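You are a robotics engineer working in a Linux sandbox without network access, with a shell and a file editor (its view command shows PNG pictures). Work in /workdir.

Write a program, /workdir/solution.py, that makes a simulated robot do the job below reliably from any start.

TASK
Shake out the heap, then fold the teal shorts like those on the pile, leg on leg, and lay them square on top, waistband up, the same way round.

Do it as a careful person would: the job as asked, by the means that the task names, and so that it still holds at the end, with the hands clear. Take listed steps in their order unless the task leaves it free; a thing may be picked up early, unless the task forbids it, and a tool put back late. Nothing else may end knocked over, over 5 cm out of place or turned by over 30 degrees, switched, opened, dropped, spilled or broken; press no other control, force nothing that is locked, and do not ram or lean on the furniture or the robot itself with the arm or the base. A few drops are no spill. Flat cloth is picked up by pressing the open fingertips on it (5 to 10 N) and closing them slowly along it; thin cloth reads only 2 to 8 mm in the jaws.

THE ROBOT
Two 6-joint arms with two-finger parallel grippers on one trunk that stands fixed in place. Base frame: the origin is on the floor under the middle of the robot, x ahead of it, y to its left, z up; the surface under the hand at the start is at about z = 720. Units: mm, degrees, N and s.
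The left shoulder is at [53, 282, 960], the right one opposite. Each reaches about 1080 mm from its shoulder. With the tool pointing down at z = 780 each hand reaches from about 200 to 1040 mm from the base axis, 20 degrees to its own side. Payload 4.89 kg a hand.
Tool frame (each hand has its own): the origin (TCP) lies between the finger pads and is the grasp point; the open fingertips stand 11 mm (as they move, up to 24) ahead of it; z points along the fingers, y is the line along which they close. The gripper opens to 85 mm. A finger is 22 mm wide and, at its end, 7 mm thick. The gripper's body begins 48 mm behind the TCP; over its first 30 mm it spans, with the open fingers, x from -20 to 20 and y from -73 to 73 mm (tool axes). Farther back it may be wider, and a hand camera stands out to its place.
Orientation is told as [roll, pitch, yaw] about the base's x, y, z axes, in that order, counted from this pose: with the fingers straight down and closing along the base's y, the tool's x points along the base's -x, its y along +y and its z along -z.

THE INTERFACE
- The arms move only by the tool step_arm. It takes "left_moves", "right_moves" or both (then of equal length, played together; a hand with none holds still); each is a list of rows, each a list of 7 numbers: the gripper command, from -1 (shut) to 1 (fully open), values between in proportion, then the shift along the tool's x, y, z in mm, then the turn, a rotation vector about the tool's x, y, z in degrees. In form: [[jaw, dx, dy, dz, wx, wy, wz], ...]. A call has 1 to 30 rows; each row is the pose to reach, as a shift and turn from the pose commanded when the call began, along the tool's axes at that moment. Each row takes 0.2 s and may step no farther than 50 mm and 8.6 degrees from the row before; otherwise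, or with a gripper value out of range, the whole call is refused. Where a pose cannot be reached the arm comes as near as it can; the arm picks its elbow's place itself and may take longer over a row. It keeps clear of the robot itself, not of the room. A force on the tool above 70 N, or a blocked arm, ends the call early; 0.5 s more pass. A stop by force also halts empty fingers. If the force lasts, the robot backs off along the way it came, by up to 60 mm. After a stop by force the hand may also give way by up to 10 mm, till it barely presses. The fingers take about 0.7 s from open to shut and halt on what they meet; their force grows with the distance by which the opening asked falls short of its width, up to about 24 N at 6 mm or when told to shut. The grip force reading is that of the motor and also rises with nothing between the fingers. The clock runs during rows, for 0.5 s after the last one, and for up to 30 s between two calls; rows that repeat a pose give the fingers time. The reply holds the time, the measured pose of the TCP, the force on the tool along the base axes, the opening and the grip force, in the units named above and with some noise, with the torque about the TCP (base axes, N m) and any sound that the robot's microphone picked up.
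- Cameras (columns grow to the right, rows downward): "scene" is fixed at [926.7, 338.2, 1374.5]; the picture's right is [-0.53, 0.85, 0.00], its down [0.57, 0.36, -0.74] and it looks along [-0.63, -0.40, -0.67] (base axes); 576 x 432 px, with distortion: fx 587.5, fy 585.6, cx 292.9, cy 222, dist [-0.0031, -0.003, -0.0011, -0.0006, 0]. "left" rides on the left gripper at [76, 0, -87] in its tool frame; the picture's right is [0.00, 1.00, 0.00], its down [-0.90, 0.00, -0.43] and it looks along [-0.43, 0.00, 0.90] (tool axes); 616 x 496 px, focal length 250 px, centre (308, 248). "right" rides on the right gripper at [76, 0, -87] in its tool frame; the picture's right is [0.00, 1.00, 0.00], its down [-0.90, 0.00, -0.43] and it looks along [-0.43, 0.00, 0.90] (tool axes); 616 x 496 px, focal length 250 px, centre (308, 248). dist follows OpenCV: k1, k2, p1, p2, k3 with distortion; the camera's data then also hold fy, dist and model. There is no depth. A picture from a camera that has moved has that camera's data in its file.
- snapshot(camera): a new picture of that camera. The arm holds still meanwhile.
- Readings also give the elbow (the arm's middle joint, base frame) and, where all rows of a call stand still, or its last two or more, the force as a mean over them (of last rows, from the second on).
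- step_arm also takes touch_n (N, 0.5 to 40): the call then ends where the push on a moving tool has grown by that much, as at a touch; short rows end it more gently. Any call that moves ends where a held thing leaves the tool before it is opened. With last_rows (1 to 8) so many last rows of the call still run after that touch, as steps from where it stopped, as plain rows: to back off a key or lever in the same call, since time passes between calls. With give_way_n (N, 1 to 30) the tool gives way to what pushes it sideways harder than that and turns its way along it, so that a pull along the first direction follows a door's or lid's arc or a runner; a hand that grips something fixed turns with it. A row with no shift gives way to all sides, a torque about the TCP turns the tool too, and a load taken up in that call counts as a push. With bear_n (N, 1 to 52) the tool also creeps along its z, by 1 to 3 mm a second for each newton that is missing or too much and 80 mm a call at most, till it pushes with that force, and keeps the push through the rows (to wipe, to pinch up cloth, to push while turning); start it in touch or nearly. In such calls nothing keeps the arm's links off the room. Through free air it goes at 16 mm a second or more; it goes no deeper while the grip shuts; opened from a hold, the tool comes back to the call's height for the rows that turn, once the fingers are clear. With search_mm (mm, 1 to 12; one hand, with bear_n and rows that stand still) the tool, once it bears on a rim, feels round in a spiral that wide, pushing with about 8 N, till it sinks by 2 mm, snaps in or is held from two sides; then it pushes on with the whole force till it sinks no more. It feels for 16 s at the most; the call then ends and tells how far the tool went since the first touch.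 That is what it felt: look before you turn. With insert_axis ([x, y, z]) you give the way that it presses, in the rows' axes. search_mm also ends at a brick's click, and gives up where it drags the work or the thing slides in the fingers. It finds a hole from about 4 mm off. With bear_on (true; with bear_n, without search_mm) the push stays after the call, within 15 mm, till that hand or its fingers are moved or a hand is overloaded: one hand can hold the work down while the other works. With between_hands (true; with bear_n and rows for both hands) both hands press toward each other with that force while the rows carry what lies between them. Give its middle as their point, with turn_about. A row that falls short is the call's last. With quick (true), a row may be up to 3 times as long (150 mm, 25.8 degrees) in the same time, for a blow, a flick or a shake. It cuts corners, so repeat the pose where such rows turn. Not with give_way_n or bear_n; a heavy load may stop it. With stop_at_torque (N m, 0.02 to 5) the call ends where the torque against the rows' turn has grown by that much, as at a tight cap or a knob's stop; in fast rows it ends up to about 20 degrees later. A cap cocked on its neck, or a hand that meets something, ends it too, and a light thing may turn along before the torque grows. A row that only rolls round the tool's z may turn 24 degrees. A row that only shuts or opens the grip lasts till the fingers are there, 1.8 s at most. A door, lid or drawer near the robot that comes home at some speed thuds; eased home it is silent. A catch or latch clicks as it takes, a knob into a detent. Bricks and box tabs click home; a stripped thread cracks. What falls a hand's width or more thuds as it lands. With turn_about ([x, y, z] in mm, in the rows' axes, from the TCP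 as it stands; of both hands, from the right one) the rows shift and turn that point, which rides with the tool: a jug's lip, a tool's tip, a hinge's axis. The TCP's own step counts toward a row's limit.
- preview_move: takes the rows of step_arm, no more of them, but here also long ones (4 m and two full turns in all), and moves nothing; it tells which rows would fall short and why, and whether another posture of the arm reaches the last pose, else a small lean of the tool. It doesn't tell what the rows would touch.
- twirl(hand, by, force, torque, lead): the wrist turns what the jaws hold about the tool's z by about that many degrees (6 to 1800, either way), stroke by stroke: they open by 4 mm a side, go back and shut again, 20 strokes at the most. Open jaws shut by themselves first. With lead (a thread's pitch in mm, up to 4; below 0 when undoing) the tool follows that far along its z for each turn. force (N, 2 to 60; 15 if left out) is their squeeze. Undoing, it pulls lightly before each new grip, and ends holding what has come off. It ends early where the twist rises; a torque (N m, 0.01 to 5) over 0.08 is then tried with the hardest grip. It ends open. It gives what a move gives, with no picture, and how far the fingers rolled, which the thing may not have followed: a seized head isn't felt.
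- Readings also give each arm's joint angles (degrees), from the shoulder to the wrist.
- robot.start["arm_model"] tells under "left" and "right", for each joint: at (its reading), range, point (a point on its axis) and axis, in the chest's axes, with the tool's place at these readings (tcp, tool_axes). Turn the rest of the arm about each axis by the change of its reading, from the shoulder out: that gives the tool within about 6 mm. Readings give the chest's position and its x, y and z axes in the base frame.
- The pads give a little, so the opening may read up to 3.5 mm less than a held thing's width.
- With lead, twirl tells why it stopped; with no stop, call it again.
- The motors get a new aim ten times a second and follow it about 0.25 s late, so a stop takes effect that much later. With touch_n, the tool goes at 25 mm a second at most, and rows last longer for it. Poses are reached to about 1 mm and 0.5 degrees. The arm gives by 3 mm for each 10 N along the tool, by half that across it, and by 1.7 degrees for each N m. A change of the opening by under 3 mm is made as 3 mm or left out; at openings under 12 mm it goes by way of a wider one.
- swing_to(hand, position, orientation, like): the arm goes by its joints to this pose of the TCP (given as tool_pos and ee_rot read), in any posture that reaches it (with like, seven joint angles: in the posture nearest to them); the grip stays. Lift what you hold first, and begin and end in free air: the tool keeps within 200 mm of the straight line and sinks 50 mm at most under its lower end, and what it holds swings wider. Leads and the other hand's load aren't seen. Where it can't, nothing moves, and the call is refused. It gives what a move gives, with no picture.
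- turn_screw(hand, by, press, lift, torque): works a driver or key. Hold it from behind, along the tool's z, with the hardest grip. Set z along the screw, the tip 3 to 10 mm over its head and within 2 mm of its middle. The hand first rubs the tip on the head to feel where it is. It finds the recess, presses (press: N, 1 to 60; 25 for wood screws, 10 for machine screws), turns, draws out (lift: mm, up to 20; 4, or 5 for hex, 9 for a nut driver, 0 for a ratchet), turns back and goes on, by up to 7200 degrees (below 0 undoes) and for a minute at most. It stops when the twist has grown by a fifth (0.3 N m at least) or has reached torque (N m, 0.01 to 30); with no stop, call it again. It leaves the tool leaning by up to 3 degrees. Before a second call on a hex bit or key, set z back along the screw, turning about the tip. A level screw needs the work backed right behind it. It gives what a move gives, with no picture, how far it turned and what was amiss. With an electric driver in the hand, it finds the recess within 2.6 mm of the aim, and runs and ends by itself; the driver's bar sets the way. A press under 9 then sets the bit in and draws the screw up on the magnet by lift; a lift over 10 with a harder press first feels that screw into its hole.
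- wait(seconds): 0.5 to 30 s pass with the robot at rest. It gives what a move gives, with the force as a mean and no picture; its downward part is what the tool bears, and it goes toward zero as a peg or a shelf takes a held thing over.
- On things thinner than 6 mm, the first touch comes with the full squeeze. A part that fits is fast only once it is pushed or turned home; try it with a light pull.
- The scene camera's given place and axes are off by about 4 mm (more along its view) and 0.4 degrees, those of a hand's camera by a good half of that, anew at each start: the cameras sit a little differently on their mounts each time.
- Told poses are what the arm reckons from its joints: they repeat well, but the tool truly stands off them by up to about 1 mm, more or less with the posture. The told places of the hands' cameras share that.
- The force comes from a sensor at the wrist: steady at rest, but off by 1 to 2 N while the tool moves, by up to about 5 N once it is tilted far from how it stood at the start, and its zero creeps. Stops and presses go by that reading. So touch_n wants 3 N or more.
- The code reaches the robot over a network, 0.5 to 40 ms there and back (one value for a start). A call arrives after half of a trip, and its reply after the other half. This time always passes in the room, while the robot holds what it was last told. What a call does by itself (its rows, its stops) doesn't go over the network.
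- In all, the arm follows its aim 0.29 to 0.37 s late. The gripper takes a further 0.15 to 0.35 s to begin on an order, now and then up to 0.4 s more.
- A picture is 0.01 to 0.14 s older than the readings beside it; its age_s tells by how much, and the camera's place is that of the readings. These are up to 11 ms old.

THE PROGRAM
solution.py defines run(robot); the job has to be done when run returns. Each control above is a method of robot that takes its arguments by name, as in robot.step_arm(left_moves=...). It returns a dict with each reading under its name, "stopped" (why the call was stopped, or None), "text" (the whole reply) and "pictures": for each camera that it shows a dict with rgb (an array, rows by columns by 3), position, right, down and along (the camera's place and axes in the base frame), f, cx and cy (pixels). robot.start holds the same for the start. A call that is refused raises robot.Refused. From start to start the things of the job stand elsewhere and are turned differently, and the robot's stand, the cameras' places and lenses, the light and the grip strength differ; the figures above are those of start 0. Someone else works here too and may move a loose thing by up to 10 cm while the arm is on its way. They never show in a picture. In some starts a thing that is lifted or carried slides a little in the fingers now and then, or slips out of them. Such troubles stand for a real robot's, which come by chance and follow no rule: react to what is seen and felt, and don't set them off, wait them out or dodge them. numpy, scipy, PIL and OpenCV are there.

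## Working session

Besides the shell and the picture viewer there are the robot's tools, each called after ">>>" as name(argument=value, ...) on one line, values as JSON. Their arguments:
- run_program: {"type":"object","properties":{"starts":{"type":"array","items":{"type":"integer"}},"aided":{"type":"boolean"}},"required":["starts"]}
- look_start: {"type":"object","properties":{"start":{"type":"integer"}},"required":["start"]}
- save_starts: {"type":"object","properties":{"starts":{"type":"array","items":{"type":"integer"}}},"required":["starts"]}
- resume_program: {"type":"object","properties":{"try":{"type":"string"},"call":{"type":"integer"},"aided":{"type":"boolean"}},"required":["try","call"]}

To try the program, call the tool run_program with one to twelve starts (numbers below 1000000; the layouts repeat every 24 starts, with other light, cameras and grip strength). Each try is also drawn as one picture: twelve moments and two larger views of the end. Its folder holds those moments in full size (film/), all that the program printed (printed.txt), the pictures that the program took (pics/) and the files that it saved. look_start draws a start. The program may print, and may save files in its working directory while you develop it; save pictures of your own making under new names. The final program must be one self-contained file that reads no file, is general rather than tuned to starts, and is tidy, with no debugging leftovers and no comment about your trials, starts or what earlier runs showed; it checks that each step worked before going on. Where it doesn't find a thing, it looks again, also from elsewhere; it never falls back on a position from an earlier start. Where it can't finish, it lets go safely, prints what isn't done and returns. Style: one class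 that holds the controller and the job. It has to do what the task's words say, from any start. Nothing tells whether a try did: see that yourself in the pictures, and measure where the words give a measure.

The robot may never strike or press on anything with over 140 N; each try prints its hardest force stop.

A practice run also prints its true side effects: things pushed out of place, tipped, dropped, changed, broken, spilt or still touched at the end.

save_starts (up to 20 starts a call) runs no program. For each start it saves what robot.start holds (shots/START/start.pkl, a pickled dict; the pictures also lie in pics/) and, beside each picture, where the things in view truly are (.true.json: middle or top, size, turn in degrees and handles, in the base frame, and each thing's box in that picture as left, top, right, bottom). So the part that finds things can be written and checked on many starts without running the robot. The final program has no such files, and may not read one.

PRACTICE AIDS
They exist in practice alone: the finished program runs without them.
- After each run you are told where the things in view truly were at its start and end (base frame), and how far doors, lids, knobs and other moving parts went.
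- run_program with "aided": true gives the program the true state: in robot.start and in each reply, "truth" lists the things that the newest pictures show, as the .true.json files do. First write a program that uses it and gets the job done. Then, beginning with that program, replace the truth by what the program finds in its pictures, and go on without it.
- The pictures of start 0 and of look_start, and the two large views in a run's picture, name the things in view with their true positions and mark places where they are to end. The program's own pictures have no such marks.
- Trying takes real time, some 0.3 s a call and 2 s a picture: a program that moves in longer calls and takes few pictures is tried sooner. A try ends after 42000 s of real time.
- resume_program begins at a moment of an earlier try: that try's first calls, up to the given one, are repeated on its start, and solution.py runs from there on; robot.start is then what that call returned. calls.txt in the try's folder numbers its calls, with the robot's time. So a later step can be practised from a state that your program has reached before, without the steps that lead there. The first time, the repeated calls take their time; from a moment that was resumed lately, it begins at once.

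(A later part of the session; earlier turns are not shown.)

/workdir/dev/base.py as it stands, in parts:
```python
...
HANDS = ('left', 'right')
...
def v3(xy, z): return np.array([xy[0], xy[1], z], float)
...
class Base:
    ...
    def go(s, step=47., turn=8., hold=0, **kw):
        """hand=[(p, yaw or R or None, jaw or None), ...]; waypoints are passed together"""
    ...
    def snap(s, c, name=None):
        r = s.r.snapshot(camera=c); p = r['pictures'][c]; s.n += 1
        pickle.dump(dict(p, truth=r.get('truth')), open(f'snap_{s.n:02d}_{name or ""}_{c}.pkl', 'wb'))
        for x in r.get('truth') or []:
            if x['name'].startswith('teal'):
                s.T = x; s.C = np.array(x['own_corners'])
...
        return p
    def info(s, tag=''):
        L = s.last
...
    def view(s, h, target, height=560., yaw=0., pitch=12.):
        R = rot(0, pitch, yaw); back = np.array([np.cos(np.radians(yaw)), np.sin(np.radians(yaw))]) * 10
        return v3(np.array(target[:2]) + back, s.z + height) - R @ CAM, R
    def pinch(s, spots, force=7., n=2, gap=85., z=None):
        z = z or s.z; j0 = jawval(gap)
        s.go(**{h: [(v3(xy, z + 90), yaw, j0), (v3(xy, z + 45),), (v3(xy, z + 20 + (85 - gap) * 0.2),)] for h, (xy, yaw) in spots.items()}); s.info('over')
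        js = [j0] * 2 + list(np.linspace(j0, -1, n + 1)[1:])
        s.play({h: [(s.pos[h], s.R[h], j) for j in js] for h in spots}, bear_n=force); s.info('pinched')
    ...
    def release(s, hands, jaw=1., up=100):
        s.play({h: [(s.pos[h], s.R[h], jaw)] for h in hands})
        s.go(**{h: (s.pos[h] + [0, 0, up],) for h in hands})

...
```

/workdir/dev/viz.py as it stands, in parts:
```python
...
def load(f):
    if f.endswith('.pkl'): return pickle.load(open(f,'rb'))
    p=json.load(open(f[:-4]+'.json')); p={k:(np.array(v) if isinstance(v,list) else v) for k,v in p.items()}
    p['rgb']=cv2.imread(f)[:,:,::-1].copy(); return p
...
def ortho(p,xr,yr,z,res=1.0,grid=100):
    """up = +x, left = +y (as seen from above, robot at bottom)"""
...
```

View /workdir/pics/m.png

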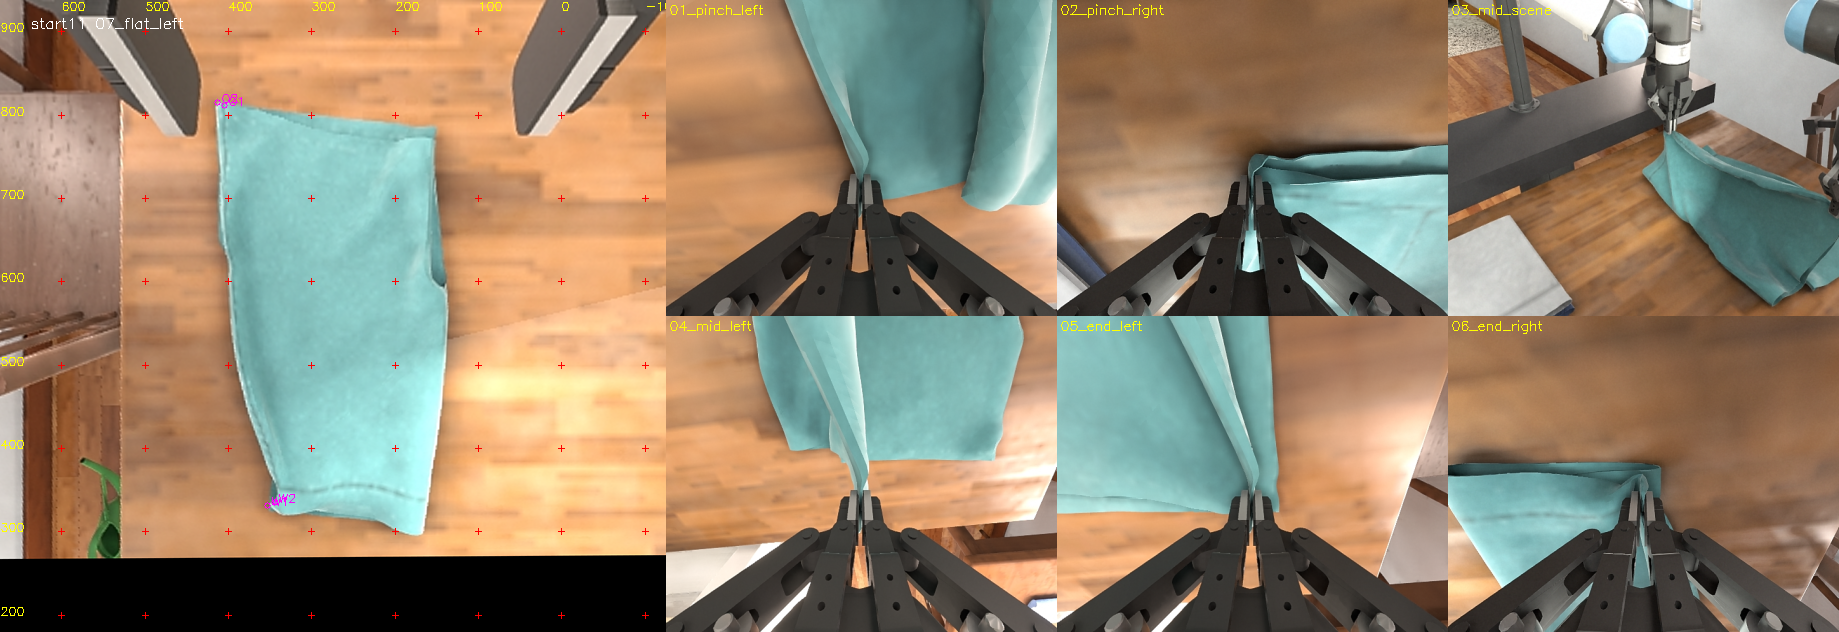

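```bash
cd /workdir && ls && ls dev runs | head -120 && cat dev/base.py dev/common.py
```

```text
__pycache__
dev
ov.py
pics
runs
shots
solution.py
start0
dev:
base.py
common.py
e1.py
e2.py
e3.py
e4.py
e5.py
e6.py
e7.py
e8.py
mont.py
om.py
seg.py
show.sh
tab.py
viz.py

runs:
002_start1
004_start0
005_start0
006_start0
006_start5
007_start0
007_start10
007_start20
007_start23
007_start5
007_start8
008_start0
009_start0
009_start1
009_start10
009_start11
009_start2
009_start3
009_start4
009_start5
009_start6
009_start7
009_start8
009_start9
010_start11
011_start11
import numpy as np, cv2, pickle, time
from scipy.spatial.transform import Rotation as Rot

DOWN = np.diag([-1.0, 1.0, -1.0])
CAM = np.array([76, 0, -87.])
HANDS = ('left', 'right')
def rot(roll=0., pitch=0., yaw=0.):
    return Rot.from_euler('xyz', [roll, pitch, yaw], degrees=True).as_matrix() @ DOWN
def v3(xy, z): return np.array([xy[0], xy[1], z], float)
def unit(v): return np.asarray(v, float) / np.linalg.norm(v)
def heading(v): return np.degrees(np.arctan2(v[1], v[0]))
def wrap(a, m=360.): return (a + m / 2) % m - m / 2
def jawval(mm): return mm / 42.5 - 1

class Trouble(Exception): pass
LOG=open('log.txt','w',buffering=1)
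def log(*a): print(*a,file=LOG)

class Base:
    def __init__(s, robot):
        s.r = robot; s.last = robot.start; s.z = 720.
        s.pos = {}; s.R = {}; s.jaw = {}; s.yaw = {}
        s.axis = {'left': np.array([60., 420.]), 'right': np.array([60., -420.])}
        for h in HANDS:
            s.sync(h); s.jaw[h] = 1.0 if s.last[h + '_width'] > 20 else -1.0; s.yaw[h] = s.last[h + '_ee_rot'][2]
        s.n = 0; s.t0 = time.time()
    def sync(s, h):
        s.pos[h] = np.array(s.last[h + '_tool_pos'], float); s.R[h] = rot(*s.last[h + '_ee_rot'])
    def stretch(s, h, p, z):
        w = p - 242 * z; d = w[:2] - s.axis[h]; r = max(np.hypot(*d), 134.)
        phi = np.arctan2(d[1], d[0]) + np.arcsin(133.3 / r) * (1 if h == 'left' else -1)
        f = np.array([np.cos(phi), np.sin(phi), 0]); a = unit(np.cross(z, [-f[1], f[0], 0]))
        return np.hypot(np.sqrt(r * r - 133.3 ** 2) - 100 * a @ f, w[2] - 100 * a[2] - 960), np.degrees(phi)
    def pose(s, h, p, yaw, lim=790.):
        d = unit(p[:2] - s.axis[h]); ax = np.array([d[1], -d[0], 0]); R0 = rot(0, 0, yaw)
        for t in np.arange(0, 91, 1.):
            R = Rot.from_rotvec(ax * t, degrees=True).as_matrix() @ R0
            if s.stretch(h, p, R[:, 2])[0] < lim: return R
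        log('unreachable', h, p); return R
    def play(s, tracks, **kw):
        n = max(len(t) for t in tracks.values())
        tracks = {h: t + [t[-1]] * (n - len(t)) for h, t in tracks.items()}
        for i in range(0, n, 30):
            a = {}; bad = False
            for h, t in tracks.items():
                a[h + '_moves'] = [[float(j), *map(float, s.R[h].T @ (p - s.pos[h])), *map(float, Rot.from_matrix(s.R[h].T @ R).as_rotvec(degrees=True))] for p, R, j in t[i:i + 30]]
            s.last = s.r.step_arm(**a, **kw)
            for h, t in tracks.items():
                s.pos[h], s.R[h], s.jaw[h] = t[i:i + 30][-1]
                err = np.linalg.norm(s.pos[h] - s.last[h + '_tool_pos'])
                if s.last['stopped'] or 'bear_n' in kw or err > 20:
                    if err > 25 and not kw: bad = True
                    s.sync(h)
            why = [l for l in s.last['text'].split('\n') if 'out of reach' in l]
            if why and not kw: bad = True
            if s.last['stopped'] and 'touch_n' not in kw or bad: raise Trouble(str(s.last['stopped']) + str(why))
        return s.last
    def go(s, step=47., turn=8., hold=0, **kw):
        """hand=[(p, yaw or R or None, jaw or None), ...]; waypoints are passed together"""
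        goals = {h: kw.pop(h) for h in HANDS if h in kw}
        goals = {h: (g if isinstance(g, list) else [g]) for h, g in goals.items()}
        m = max(len(g) for g in goals.values()); cur = {h: (s.pos[h], s.R[h], s.jaw[h]) for h in goals}
        tr = {h: [] for h in goals}
        for i in range(m):
            G = {}; n = 1
            for h, g in goals.items():
                w = g[min(i, len(g) - 1)]; w = tuple(w) + (None,) * (3 - len(w)); p = np.array(w[0], float)
                if isinstance(w[1], np.ndarray) and w[1].ndim == 2: R = w[1]
                else:
                    if w[1] is not None: s.yaw[h] = w[1]
                    R = s.pose(h, p, s.yaw[h])
                j = cur[h][2] if w[2] is None else w[2]
                rv = Rot.from_matrix(cur[h][1].T @ R).as_rotvec(degrees=True); G[h] = (p, R, j, rv)
                n = max(n, int(np.ceil(np.linalg.norm(p - cur[h][0]) / step)), int(np.ceil(np.linalg.norm(rv) / turn)))
            for h, (p, R, j, rv) in G.items():
                p0, R0, _ = cur[h]
                tr[h] += [(p0 + (p - p0) * k / n, R0 @ Rot.from_rotvec(rv * k / n, degrees=True).as_matrix(), j) for k in range(1, n + 1)]
                cur[h] = (p, R, j)
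        return s.play({h: t + [t[-1]] * hold for h, t in tr.items()}, **kw)
    def snap(s, c, name=None):
        r = s.r.snapshot(camera=c); p = r['pictures'][c]; s.n += 1
        pickle.dump(dict(p, truth=r.get('truth')), open(f'snap_{s.n:02d}_{name or ""}_{c}.pkl', 'wb'))
        for x in r.get('truth') or []:
            if x['name'].startswith('teal'):
                s.T = x; s.C = np.array(x['own_corners'])
                log('   truth', name, s.C.astype(int).tolist(), x['neck'], x['lies_open'], x['top_z'])
        return p
    def info(s, tag=''):
        L = s.last
        log(tag, 't', L['t'], *[f"{h[0]}: {np.round(L[h+'_tool_pos']).astype(int).tolist()} F{np.round(L[h+'_ft_force']).astype(int).tolist()} w{L[h+'_width']}" for h in HANDS], 'wall', int(time.time() - s.t0))
    def view(s, h, target, height=560., yaw=0., pitch=12.):
        R = rot(0, pitch, yaw); back = np.array([np.cos(np.radians(yaw)), np.sin(np.radians(yaw))]) * 10
        return v3(np.array(target[:2]) + back, s.z + height) - R @ CAM, R
    def pinch(s, spots, force=7., n=2, gap=85., z=None):
        z = z or s.z; j0 = jawval(gap)
        s.go(**{h: [(v3(xy, z + 90), yaw, j0), (v3(xy, z + 45),), (v3(xy, z + 20 + (85 - gap) * 0.2),)] for h, (xy, yaw) in spots.items()}); s.info('over')
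        js = [j0] * 2 + list(np.linspace(j0, -1, n + 1)[1:])
        s.play({h: [(s.pos[h], s.R[h], j) for j in js] for h in spots}, bear_n=force); s.info('pinched')
    def shake(s, hands, pattern=(1, 0), n=3, d=(0, 0, -145)):
        d = np.array(d, float)
        if min(s.last[h + '_tool_pos'][2] for h in hands) + max(pattern) * min(d[2], 0) < s.z + 200: raise Trouble('too low to shake')
        s.play({h: [(s.pos[h] + k * d, s.R[h], -1) for k in list(pattern) * n] for h in hands}, quick=True)
    def release(s, hands, jaw=1., up=100):
        s.play({h: [(s.pos[h], s.R[h], jaw)] for h in hands})
        s.go(**{h: (s.pos[h] + [0, 0, up],) for h in hands})

def project(p, P):
    d = P - p['position']; z = np.maximum(d @ p['along'], 1.); x = d @ p['right'] / z; y = d @ p['down'] / z
    return p['cx'] + p['f'] * x, p['cy'] + p.get('fy', p['f']) * y
def teal_score(rgb):
    f = np.log(cv2.GaussianBlur(rgb.astype(np.float32), (0, 0), 0.7) + 6); a = f[..., 1] - f[..., 0]; b = f[..., 2] - f[..., 1]
    return a - np.maximum(b, 0) - np.maximum(b - 0.12, 0) - np.maximum(-b - 0.08, 0)
def teal_mask(p):
    t = teal_score(p['rgb']); n, l, st, _ = cv2.connectedComponentsWithStats((t > 0.19).astype(np.uint8))
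    if n < 2: return t > 9
    return l == 1 + np.argmax(st[1:, 4])
def clear_mask(p):
    v, u = np.indices(p['rgb'].shape[:2]); return (v < p['cy'] + 22) | ((abs(u - p['cx']) < 72) & (v < p['cy'] + 140))
def lowest(pics, top):
    g = np.arange(-200, 201, 5.); P = np.stack(np.meshgrid(top[0] + g, top[1] + g, top[2] - np.arange(100, 780, 4.), indexing='ij'), -1).reshape(-1, 3)
    for p in pics:
        m = teal_mask(p) & clear_mask(p); u, v = np.round(project(p, P)).astype(int)
        ok = (u >= 0) & (u < m.shape[1]) & (v >= 0) & (v < m.shape[0]); P = P[ok][m[v[ok], u[ok]]]
    if not len(P): return None
    tip = P[P[:, 2] <= P[:, 2].min() + 4]; tip = tip[np.argmin(np.linalg.norm(tip - tip.mean(0), axis=1))]
    Q = P[(abs(P[:, 2] - tip[2] - 22) < 5) & (np.linalg.norm(P[:, :2] - tip[:2], axis=1) < 50)]
    return tip, (Q.mean(0) if len(Q) else tip + [0, 0, 22])
CAMS = {0: [927.0, 338.0], 1: [1032.0, 509.0], 2: [298.0, 554.0], 3: [1132.0, 125.0], 4: [930.0, -228.0], 5: [901.0, -265.0], 6: [1056.0, -418.0], 7: [926.0, -61.0], 8: [967.0, -310.0], 9: [965.0, 159.0], 10: [986.0, 325.0], 11: [976.0, -390.0], 12: [1284.0, -230.0], 13: [1097.0, 63.0], 14: [1074.0, 377.0], 15: [940.0, 222.0], 16: [905.0, -390.0], 17: [286.0, 637.0], 18: [832.0, 772.0], 19: [961.0, 16.0], 20: [1005.0, 18.0], 21: [245.0, 583.0], 22: [1112.0, 82.0], 23: [938.0, 148.0]}
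PILES = {0: [417.0, -249.0, -74.0], 1: [599.0, -413.0, -98.0], 2: [473.0, -381.0, -81.0], 3: [409.0, -184.0, -85.0], 4: [309.0, -432.0, -89.0], 5: [339.0, -402.0, -93.0], 6: [501.0, -356.0, -79.0], 7: [373.0, -434.0, -88.0], 8: [366.0, -404.0, -91.0], 9: [417.0, -421.0, -101.0], 10: [366.0, -259.0, -76.0], 11: [393.0, -359.0, -90.0], 12: [463.0, -694.0, -75.0], 13: [468.0, -489.0, -100.0], 14: [447.0, -318.0, -86.0], 15: [447.0, -411.0, -99.0], 16: [439.0, -367.0, -85.0], 17: [484.0, -373.0, -89.0], 18: [554.0, -70.0, -92.0], 20: [338.0, -301.0, -96.0], 21: [470.0, -293.0, -75.0], 22: [660.0, -373.0, -87.0], 23: [366.0, -304.0, -93.0], 19: [300, -270, -85]}
def start_no(robot): return min(CAMS, key=lambda k: np.linalg.norm(robot.start['pictures']['scene']['position'][:2] - CAMS[k]))
SIDE = {'left': 1, 'right': -1}; OTHER = {'left': 'right', 'right': 'left'}
def run(robot):
    try: job(robot)
    except Trouble as e: print('TROUBLE', e); log('TROUBLE', e)
```

```bash
cd /workdir && cat dev/e6.py dev/e7.py dev/e8.py dev/viz.py dev/om.py dev/show.sh dev/mont.py
```

```text
SIDE = {'left': 1, 'right': -1}; OTHER = {'left': 'right', 'right': 'left'}
def side_pose(b, h, at, dist, hd, dip):
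    R = rot(0, dip - 90, hd); return np.array(at, float) - dist * v3([np.cos(np.radians(hd)), np.sin(np.radians(hd))], 0), R
def run(robot):
    try: job(robot)
    except Trouble as e: print('TROUBLE', e); log('TROUBLE', e)
def job(robot):
    b = Base(robot); no = start_no(robot); var = no % 4
    S = [t for t in robot.start['truth'] if 'teal' in t['name']][0]; H = np.array(S['centre']); P = np.array(PILES[no])
    b.go(left=b.view('left', [520, H[1] + 250], 600, pitch=15), right=b.view('right', [480, P[1] + 100], 600, pitch=15))
    b.snap('left', 'survey'); b.snap('right', 'survey')
    yh = np.clip((P[1] + 340) * 0.6, -220, 150); top = np.array([580, yh, 1520.])
    def shake(hands):
        if var == 0: b.shake(hands, (1, 0), 4)
        if var == 1: b.shake(hands, (1, 2, 1, 0), 3)
        if var == 2: b.shake(hands, (1, 0, -1, 0), 3, (0, 145, 0) if len(hands) == 1 else (100, 0, -100))
        if var == 3: b.shake(hands, (1, 1, 0, 0), 3)
    h = 'left' if H[1] > -150 else 'right'; f = OTHER[h]
    far = lambda f: side_pose(b, f, [top[0], top[1], 1150], 400, -SIDE[f] * 90, 22)
    b.go(**{h: [(v3(H, 900), 0.), (v3(H, 812),)], f: far(f)})
    b.go(**{h: (b.pos[h], b.R[h], -1)}); b.info('grab')
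    b.go(**{h: [(v3(H, 1100),), (top, -SIDE[h] * 45.)]})
    for it in range(4):
        b.snap(f, f'pre{it}'); shake([h]); b.info('shaken'); p1 = b.snap(f, f'far{it}')
        tip, _ = lowest([p1], top); u, v = np.array(np.nonzero(teal_mask(p1) & clear_mask(p1)))[::-1]
        d = p1['along'] + np.outer((u - p1['cx']) / p1['f'], p1['right']) + np.outer((v - p1['cy']) / p1['f'], p1['down'])
        X = p1['position'] + d * ((top[1] - p1['position'][1]) / d[:, 1])[:, None]; tip = X[np.argmin(X[:, 2])]; tip[2] = max(tip[2], 830)
        hd = -SIDE[f] * 58.
        b.go(**{f: side_pose(b, f, tip + [0, 0, 40], 170, hd, 22)}); p2 = b.snap(f, f'near{it}')
        tip2, g = lowest([p1, p2], top); log('tip', tip.round(), tip2.round(), g.round())
        b.go(**{f: [side_pose(b, f, g, 80, hd, 22), side_pose(b, f, g, -5, hd, 22)]}); b.snap(f, f'at{it}')
        b.go(**{f: (b.pos[f], b.R[f], -1)}); b.info('shut')
        L = np.linalg.norm(b.pos[f] - b.pos[h]); log('L', L); print('L', int(L), b.last[f + '_width'], end='; ')
        if b.last[f + '_width'] < 1:
            b.go(**{f: [(*side_pose(b, f, g, 100, hd, 22), 1.), far(f)]}); continue
        if L > 590: break
        e = unit([0, SIDE[h], -0.6]) * max(L * 0.9, 260)
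        b.go(**{f: (top - [0, 0, 60], -SIDE[f] * 60.), h: (top - [0, 0, 60] + e, -SIDE[h] * 60.)}); b.info('swap')
        b.go(**{h: (b.pos[h], b.R[h], 1.)})
        h, f = f, h
        b.go(**{h: (top, -SIDE[h] * 45.), f: far(f)})
    else: return
    yc = P[1] + 520; x0 = max(P[0] - 100, 330)
    at = lambda x, z: {k: (np.array([x, yc + SIDE[k] * (L / 2 - 12), z]), -SIDE[k] * 90.) for k in HANDS}
    b.go(**at(x0 + 330, 1300)); b.info('stretched'); b.snap('scene', 'stretch')
    shake(HANDS); b.info('shaken'); b.snap('scene', 'stretch')
    path = [at(x0 + 560, 1200), at(x0 + 80, 800), at(x0, 765)]
    b.go(**{k: [w[k] for w in path] for k in HANDS}); b.info('laid')
    b.release(HANDS)
    b.go(left=b.view('left', [x0 + 200, yc]), right=(np.array([450, yc - 480, 1100.]), 0.)); b.snap('left', 'laid'); b.info('end')
def job(robot):
    b = Base(robot); b.snap('left', 'a')
    W = {'left': b.C[2, :2], 'right': b.C[3, :2]}; yc = 170
    b.pinch({'left': (W['left'] + [-5, -25], -90.), 'right': (W['right'] + [-22, 25], 90.)}, gap=55., n=1)
    b.snap('left', 'pinch'); b.snap('right', 'pinch')
    at = lambda x, z: {k: (np.array([x, yc + SIDE[k] * 154, z]), -SIDE[k] * 90.) for k in HANDS}
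    b.go(**{k: [at(750, 900)[k], at(700, 1300)[k]] for k in HANDS}); b.info('up'); b.snap('left', 'up'); b.snap('right', 'up')
    b.shake(HANDS, (1, 0), 3); b.snap('scene', 'hang')
    path = [at(900, 1220), at(420, 800), at(345, 765)]
    b.go(**{k: [w[k] for w in path] for k in HANDS}); b.info('laid'); b.snap('left', 'laid')
    b.release(HANDS)
    b.go(left=b.view('left', [540, yc]), right=(np.array([450, yc - 480, 1100.]), 0.)); b.snap('left', 'flat'); b.info('end')
def arc(a, c, z0, lift, n=9):
    t = np.linspace(0, np.pi, n + 1)[1:]
    return [v3(a + (c - a) * (1 - np.cos(k)) / 2, z0 + lift * np.sin(k)) for k in t]
def job(robot):
    b = Base(robot)
    u = np.array([0.126, 0.992]); n = np.array([0.992, -0.126])
    A = {'right': np.array([325, -24.]), 'left': np.array([733, -102.])}
    B = {'right': np.array([360, 358.]), 'left': np.array([795, 412.])}
    b.pinch({k: (A[k] + 8 * u, -7.) for k in HANDS}, gap=55., n=1)
    b.snap('left', 'pinch'); b.snap('right', 'pinch')
    P = {k: arc(A[k] + 8 * u, B[k] - 22 * u, 762, 0.27 * np.linalg.norm(A[k] - B[k])) for k in HANDS}
    b.go(**{k: [(p,) for p in P[k][:5]] for k in HANDS}); b.snap('scene', 'mid'); b.snap('left', 'mid')
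    b.go(**{k: [(p,) for p in P[k][5:]] for k in HANDS}); b.info('over'); b.snap('left', 'end'); b.snap('right', 'end')
    b.release(HANDS)
    b.go(right=(np.array([450, -300, 1100.]), 0.), left=(np.array([700, 450, 1100.]), 0.)); b.go(left=b.view('left', [560, 250], 500)); b.snap('left', 'flat'); b.info('end')
import numpy as np, cv2, pickle, json
def load(f):
    if f.endswith('.pkl'): return pickle.load(open(f,'rb'))
    p=json.load(open(f[:-4]+'.json')); p={k:(np.array(v) if isinstance(v,list) else v) for k,v in p.items()}
    p['rgb']=cv2.imread(f)[:,:,::-1].copy(); return p
def proj(p,P):
    d=P-p['position']; z=d@p['along']; x=d@p['right']/z; y=d@p['down']/z
    if 'dist' in p:
        k1,k2,p1,p2,k3=p['dist']; r2=x*x+y*y; k=1+k1*r2+k2*r2**2+k3*r2**3
        x,y=x*k+2*p1*x*y+p2*(r2+2*x*x),y*k+p1*(r2+2*y*y)+2*p2*x*y
    return np.stack([p['cx']+p['f']*x,p['cy']+p.get('fy',p['f'])*y],-1)
def ortho(p,xr,yr,z,res=1.0,grid=100):
    """up = +x, left = +y (as seen from above, robot at bottom)"""
    xs=np.arange(xr[1],xr[0],-res); ys=np.arange(yr[1],yr[0],-res)
    P=np.stack([*np.meshgrid(xs,ys,indexing='ij'),np.full((len(xs),len(ys)),z)],-1)
    uv=proj(p,P).astype(np.float32)
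    im=cv2.remap(p['rgb'],uv[...,0],uv[...,1],cv2.INTER_CUBIC)[:,:,::-1].copy()
    if grid:
        for x in np.arange(np.ceil(xr[0]/grid)*grid,xr[1],grid):
            for y in np.arange(np.ceil(yr[0]/grid)*grid,yr[1],grid):
                cv2.drawMarker(im,(int((yr[1]-y)/res),int((xr[1]-x)/res)),(0,0,255),cv2.MARKER_CROSS,6)
            cv2.putText(im,str(int(x)),(0,int((xr[1]-x)/res)),0,0.4,(0,255,255),1)
        for y in np.arange(np.ceil(yr[0]/grid)*grid,yr[1],grid): cv2.putText(im,str(int(y)),(int((yr[1]-y)/res),10),0,0.4,(0,255,255),1)
    return im
import sys,glob; sys.path.insert(0,'/workdir/dev')
from viz import *
# om.py cols res files...  ortho montage centred on the camera
cols=int(sys.argv[1]); res=float(sys.argv[2]); ims=[]
for f in sys.argv[3:]:
    p=load(f); c=p['position'][:2]
    T=[t for t in (p.get('truth') or []) if t['name'].startswith('teal')]
    if T: c=np.array(T[0]['centre'][:2])
    xr=(c[0]-380,c[0]+380); yr=(c[1]-400,c[1]+400)
    im=ortho(p,xr,yr,724,res,100)[:int(760/res),:int(800/res)].copy()
    for t in T:
        for n,q in zip(['O1','O2','W1','W2'],t['own_corners']):
            u=(int((yr[1]-q[1])/res),int((xr[1]-q[0])/res)); cv2.circle(im,u,3,(255,0,255),1); cv2.putText(im,n,(u[0]+4,u[1]),0,0.4,(255,0,255),1)
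    cv2.putText(im,f.split('/')[-2][-7:]+' '+f.split('/')[-1][5:-4],(30,28),0,0.5,(255,255,255),1); ims.append(im)
while len(ims)%cols: ims.append(np.zeros_like(ims[0]))
cv2.imwrite('/workdir/pics/m.png',np.vstack([np.hstack(ims[i:i+cols]) for i in range(0,len(ims),cols)]))
#!/bin/bash
# show.sh 'ortho glob' res  'raw glob' : newest run
cd /workdir; d=${D:-$(ls -d runs/* | tail -1)}; echo $d; grep -v truth $d/log.txt | tail -${N:-14}; grep truth $d/log.txt | tail -${NT:-2}; tail -1 $d/calls.txt
python3 - "$d" "$@" <<'P'
import sys,glob,os,subprocess; sys.path.insert(0,'dev')
from viz import *
d=sys.argv[1]; fs=sorted(sum([glob.glob(f'{d}/snap_*{k}*') for k in sys.argv[2].split(',')],[]))
subprocess.run(['python3','dev/om.py',str(len(fs)),sys.argv[3]]+fs); a=cv2.imread('pics/m.png')
if len(sys.argv)>4:
    fs=sorted(sum([glob.glob(f'{d}/snap_*{k}*') for k in sys.argv[4].split(',')],[])); h=a.shape[0]//2; ims=[]
    for f in fs:
        im=load(f)['rgb'][:,:,::-1]; im=cv2.resize(im,(int(h*1.24),h),interpolation=cv2.INTER_AREA); cv2.putText(im,os.path.basename(f)[5:-4],(3,14),0,.45,(0,255,255),1); ims.append(im)
    if len(ims)%2: ims.append(ims[0]*0)
    k=len(ims)//2; a=np.hstack([a[:2*h],np.vstack([np.hstack(ims[:k]),np.hstack(ims[k:])])])
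cv2.imwrite('pics/m.png',a)
P
import sys, cv2, numpy as np, os
# usage: mont.py out cols scale files...
out=sys.argv[1]; cols=int(sys.argv[2]); sc=float(sys.argv[3]); fs=sys.argv[4:]
ims=[]
for f in fs:
    im=cv2.imread(f)
    if not ims: W,H=int(im.shape[1]*sc),int(im.shape[0]*sc)
    k=min(W/im.shape[1],H/im.shape[0])
    im=cv2.resize(im,None,fx=k,fy=k,interpolation=cv2.INTER_AREA if k<1 else cv2.INTER_CUBIC)[:H,:W]
    c=np.zeros((H,W,3),np.uint8); c[:im.shape[0],:im.shape[1]]=im
    t=os.path.basename(f)[:-4]
    if len(set(os.path.dirname(x) for x in fs))>1: t=f.split('/')[1]+' '+t
    cv2.putText(c,t,(3,14),0,0.45,(0,0,0),3); cv2.putText(c,t,(3,14),0,0.45,(0,255,255),1); ims.append(c)
while len(ims)%cols: ims.append(np.zeros_like(ims[0]))
cv2.imwrite(out,np.vstack([np.hstack(ims[i:i+cols]) for i in range(0,len(ims),cols)]))
```

View /workdir/start0/pics/000_scene.png

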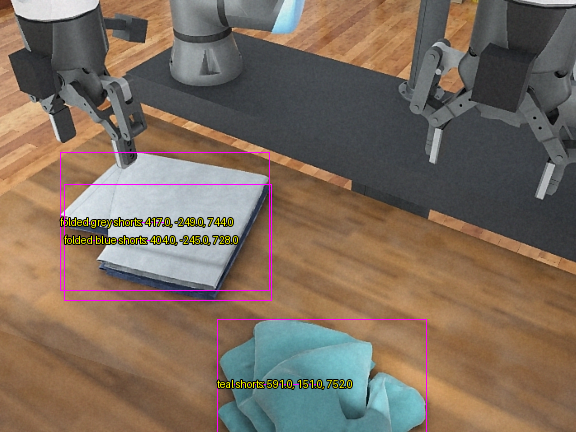

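```bash
cd /workdir && ls shots/0 shots/0/pics; cat shots/0/pics/*scene.true.json; cat shots/11/pics/*scene.true.json; cat runs/011_start11/log.txt; tail -20 runs/011_start11/calls.txt; ls runs/011_start11 runs/011_start11/pics; python3 dev/om.py 1 1.0 runs/011_start11/snap_*flat*
```

```text
shots/0:
pics
start.pkl

shots/0/pics:
000_left.json
000_left.png
000_left.true.json
000_right.json
000_right.png
000_right.true.json
000_scene.json
000_scene.png
000_scene.true.json
{"time_s": 0.0, "things": [{"name": "teal shorts", "centre": [591.0, 151.0, 752.0], "corners": [[498.0, 47.0, 721.0], [655.0, 61.0, 734.0], [662.0, 228.0, 780.0], [504.0, 269.0, 721.0]], "top_z": 837.0, "own_corners": [[582.0, 199.0, 721.0], [483.0, 148.0, 721.0], [512.0, 36.0, 725.0], [648.0, 69.0, 723.0]], "lies_open": 0.18, "neck": [529.0, 97.0, 721.0], "box": [217, 319, 426, 445]}, {"name": "folded grey shorts", "centre": [417.0, -249.0, 744.0], "size": [317.0, 278.0, 16.0], "yaw": -74.0, "tilt": 0, "foot_top_z": [736.0, 752.0], "box": [60, 152, 269, 290]}, {"name": "folded blue shorts", "centre": [404.0, -245.0, 728.0], "size": [317.0, 278.0, 16.0], "yaw": -75.0, "tilt": 0, "foot_top_z": [717.0, 738.0], "box": [64, 184, 271, 300]}]}{"time_s": 0.0, "things": [{"name": "teal shorts", "centre": [621.0, -25.0, 752.0], "corners": [[496.0, -89.0, 721.0], [648.0, -133.0, 734.0], [715.0, 21.0, 780.0], [582.0, 116.0, 721.0]], "top_z": 837.0, "own_corners": [[630.0, 23.0, 721.0], [519.0, 11.0, 721.0], [505.0, -104.0, 725.0], [644.0, -123.0, 723.0]], "lies_open": 0.18, "neck": [543.0, -53.0, 721.0], "box": [233, 313, 441, 445]}, {"name": "folded grey shorts", "centre": [393.0, -359.0, 744.0], "size": [317.0, 278.0, 16.0], "yaw": -90.0, "tilt": 0, "foot_top_z": [736.0, 752.0], "box": [-4, 294, 183, 445]}, {"name":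 "folded blue shorts", "centre": [382.0, -365.0, 728.0], "size": [317.0, 278.0, 16.0], "yaw": -91.0, "tilt": 0, "foot_top_z": [717.0, 738.0], "box": [132, 414, 186, 445]}]}over t 107.3 l: [734, -96, 747] F[0, 0, 0] w55.2 r: [324, -17, 746] F[-1, 0, 1] w55.2 wall 6
pinched t 110.4 l: [734, -96, 745] F[0, 0, 8] w2.4 r: [326, -16, 748] F[2, 2, 6] w3.3 wall 29
   truth pinch [[759, -103, 735], [813, 408, 732], [331, 347, 733], [311, -14, 744]] [311.0, 157.0, 722.0] 0.87 757.0
   truth pinch [[759, -103, 735], [813, 408, 732], [331, 347, 733], [311, -14, 744]] [311.0, 157.0, 722.0] 0.87 757.0
   truth mid [[793, 184, 885], [813, 408, 732], [331, 348, 733], [330, 193, 856]] [309.0, 162.0, 722.0] 0.58 890.0
   truth mid [[794, 184, 885], [813, 408, 732], [331, 348, 733], [330, 193, 856]] [309.0, 162.0, 722.0] 0.58 890.0
over t 115.5 l: [792, 391, 758] F[-2, 0, 0] w2.4 r: [357, 335, 758] F[2, 0, 1] w3.3 wall 77
   truth end [[817, 384, 748], [814, 412, 729], [331, 353, 727], [343, 337, 755]] [310.0, 182.0, 739.0] 0.47 755.0
   truth end [[817, 384, 748], [814, 412, 729], [331, 353, 727], [343, 337, 755]] [310.0, 182.0, 739.0] 0.47 755.0
   truth flat [[812, 405, 738], [815, 413, 728], [331, 353, 729], [335, 345, 735]] [308.0, 172.0, 735.0] 0.48 754.0
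end t 124.1 l: [627, 250, 1116] F[0, 1, 0] w85.2 r: [451, -300, 1097] F[0, 1, 0] w85.2 wall 98
53 97.7 s step_arm
54 97.7 s snapshot
55 99.6 s step_arm
56 101.0 s step_arm
57 104.1 s step_arm
58 107.3 s step_arm
59 110.4 s step_arm
60 110.4 s snapshot
61 110.5 s snapshot
62 113.2 s step_arm
63 113.2 s snapshot
64 113.2 s snapshot
65 115.5 s step_arm
66 115.5 s snapshot
67 115.5 s snapshot
68 117.4 s step_arm
69 118.7 s step_arm
70 122.4 s step_arm
71 124.1 s step_arm
72 124.1 s snapshot
runs/011_start11:
calls.txt
film
film.png
log.txt
pics
printed.txt
snap_01_pinch_left.pkl
snap_02_pinch_right.pkl
snap_03_mid_scene.pkl
snap_04_mid_left.pkl
snap_05_end_left.pkl
snap_06_end_right.pkl
snap_07_flat_left.pkl
solution.py

runs/011_start11/pics:
078_left.json
078_left.png
079_right.json
079_right.png
081_scene.json
081_scene.png
082_left.json
082_left.png
084_left.json
084_left.png
085_right.json
085_right.png
091_left.json
091_left.png
```

View /workdir/pics/m.png

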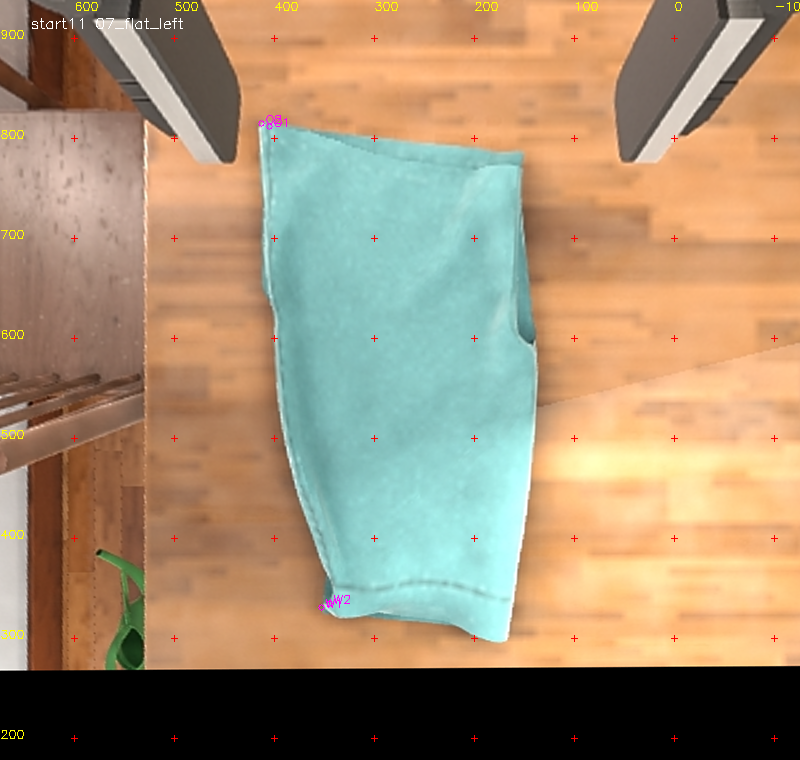

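```bash
cd /workdir && ls runs/009_start0 runs/009_start11 runs/004_start0 runs/005_start0 | head -90; python3 - <<'P'
import sys; sys.path.insert(0,'dev')
from viz import *
ims=[]
for d,c in (('009_start0',(417,-249)),('009_start2',(473,-381))):
    p=load(f'runs/{d}/snap_02_survey_right.pkl')
    ims.append(ortho(p,(c[0]-220,c[0]+220),(c[1]-240,c[1]+240),750,0.6)[:730,:800])
cv2.imwrite('pics/m.png',np.hstack(ims))
P
```

```text
runs/004_start0:
calls.txt
film
film.png
pics
printed.txt
snap_1_left.pkl
snap_2_right.pkl
snap_3_left.pkl
snap_4_right.pkl
solution.py

runs/005_start0:
calls.txt
film
film.png
pics
printed.txt
snap_1_left.pkl
snap_2_scene.pkl
snap_3_right.pkl
snap_4_right.pkl
snap_5_right.pkl
solution.py

runs/009_start0:
calls.txt
film
film.png
log.txt
pics
printed.txt
snap_01_survey_left.pkl
snap_02_survey_right.pkl
snap_03_pre0_right.pkl
snap_04_far0_right.pkl
snap_05_near0_right.pkl
snap_06_at0_right.pkl
snap_07_pre1_left.pkl
snap_08_far1_left.pkl
snap_09_near1_left.pkl
snap_10_at1_left.pkl
snap_11_pre2_right.pkl
snap_12_far2_right.pkl
snap_13_near2_right.pkl
snap_14_at2_right.pkl
snap_15_pre3_left.pkl
snap_16_far3_left.pkl
snap_17_near3_left.pkl
snap_18_at3_left.pkl
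solution.py

runs/009_start11:
calls.txt
film
film.png
log.txt
pics
printed.txt
snap_01_survey_left.pkl
snap_02_survey_right.pkl
snap_03_pre0_right.pkl
snap_04_far0_right.pkl
snap_05_near0_right.pkl
snap_06_at0_right.pkl
snap_07_pre1_left.pkl
snap_08_far1_left.pkl
snap_09_near1_left.pkl
snap_10_at1_left.pkl
snap_11_pre2_left.pkl
snap_12_far2_left.pkl
snap_13_near2_left.pkl
snap_14_at2_left.pkl
snap_15_stretch_scene.pkl
snap_16_stretch_scene.pkl
snap_17_laid_left.pkl
solution.py
```

View /workdir/pics/m.png

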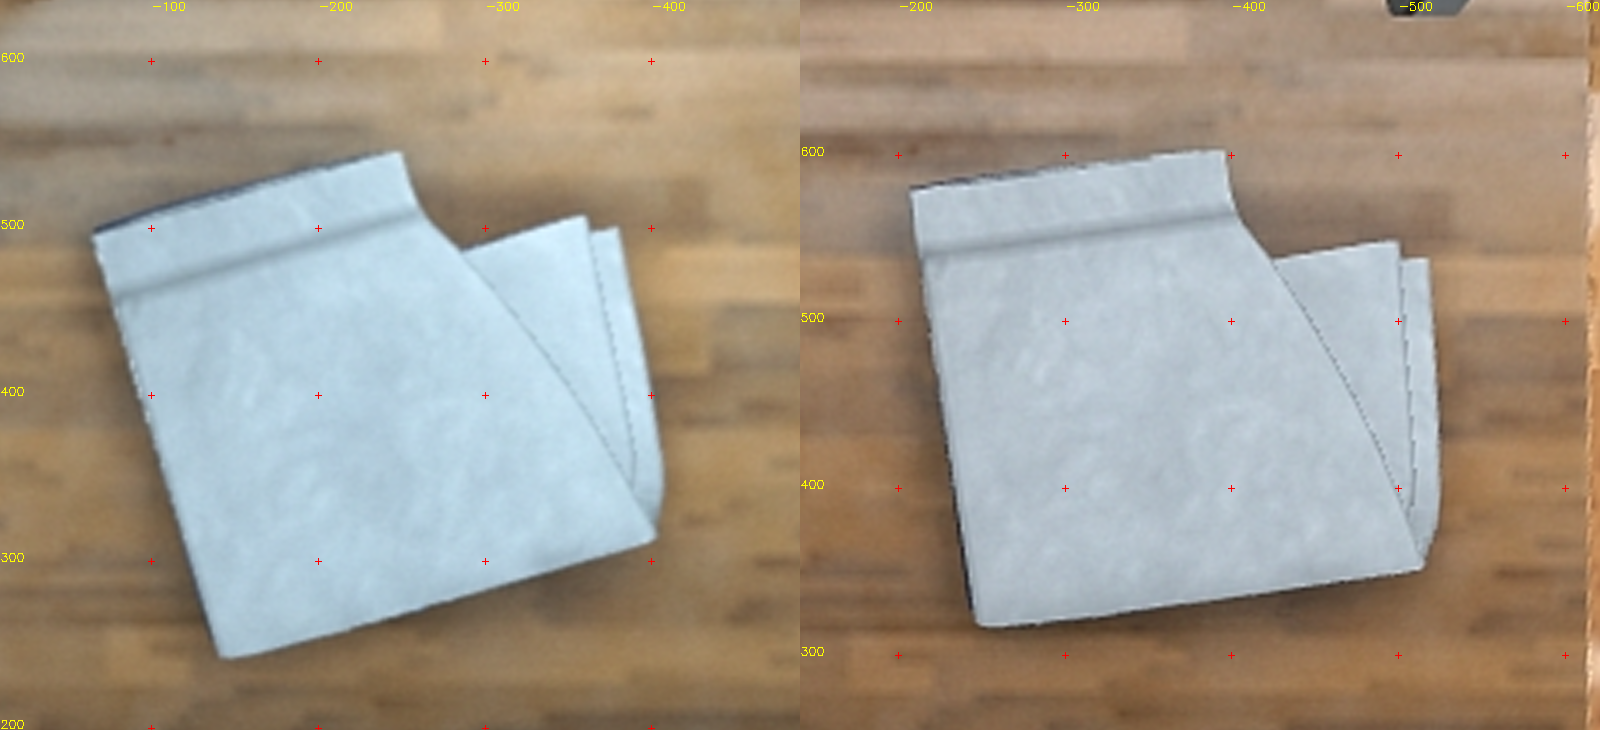

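```bash
cd /workdir && cat > dev/e9.py <<'E'
def job(robot):
    b = Base(robot)
    A = {'right': np.array([574, 165.]), 'left': np.array([595, 373.])}
    b.go(left=(np.array([600, 420, 950.]), -96.), right=(np.array([560, 100, 950.]), 84.))
    b.pinch({'left': (A['left'], -96.), 'right': (A['right'], 84.)}, gap=70., n=1, force=8)
    b.snap('left', 'pinch'); b.snap('right', 'pinch')
    at = lambda dx, z: {k: (v3(A[k] + dx * np.array([0.995, -0.1]), z),) for k in HANDS}
    b.go(**at(0, 1050)); b.info('up'); b.snap('scene', 'hang'); b.snap('left', 'hang')
    path = [at(-190, 1030), at(-60, 900), at(60, 800), at(120, 765)]
    b.go(**{k: [w[k] for w in path] for k in HANDS}); b.info('laid'); b.snap('scene', 'laid')
    b.release(HANDS)
    b.go(right=(np.array([450, -300, 1100.]), 0.), left=(np.array([700, 450, 1100.]), 0.)); b.go(left=b.view('left', [560, 250], 450)); b.snap('left', 'flat'); b.snap('scene', 'flat'); b.info('end')
E
cat dev/base.py dev/common.py dev/e9.py > solution.py
```

```text
(no output)
```

>>> resume_program(try="011_start11", call=72, aided=true)

```text
start 11: the program ran to its end; ended at 151 s after 16 calls; force stops 0; side effects: none; picture: runs/012_start11/film.png
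truly, at the start (base frame, mm): teal shorts middle [621.0, -25.0, 752.0], its own corners (two of the hem, then the upper outer ends) [[630.0, 23.0, 721.0], [519.0, 11.0, 721.0], [505.0, -104.0, 725.0], [644.0, -123.0, 723.0]], the middle of its top edge [543.0, -53.0, 721.0], 18% lying open; folded grey shorts middle [393.0, -359.0, 744.0], turned -90.0 degrees; folded blue shorts middle [382.0, -365.0, 728.0], turned -91.0 degrees
truly, at the end (base frame, mm): teal shorts middle [615.0, 266.0, 730.0], its own corners (two of the hem, then the upper outer ends) [[585.0, 430.0, 721.0], [542.0, 432.0, 728.0], [474.0, 334.0, 731.0], [480.0, 334.0, 736.0]], the middle of its top edge [453.0, 152.0, 737.0], 30% lying open; folded grey shorts middle [393.0, -359.0, 744.0], turned -90.0 degrees; folded blue shorts middle [382.0, -365.0, 728.0], turned -91.0 degrees
```

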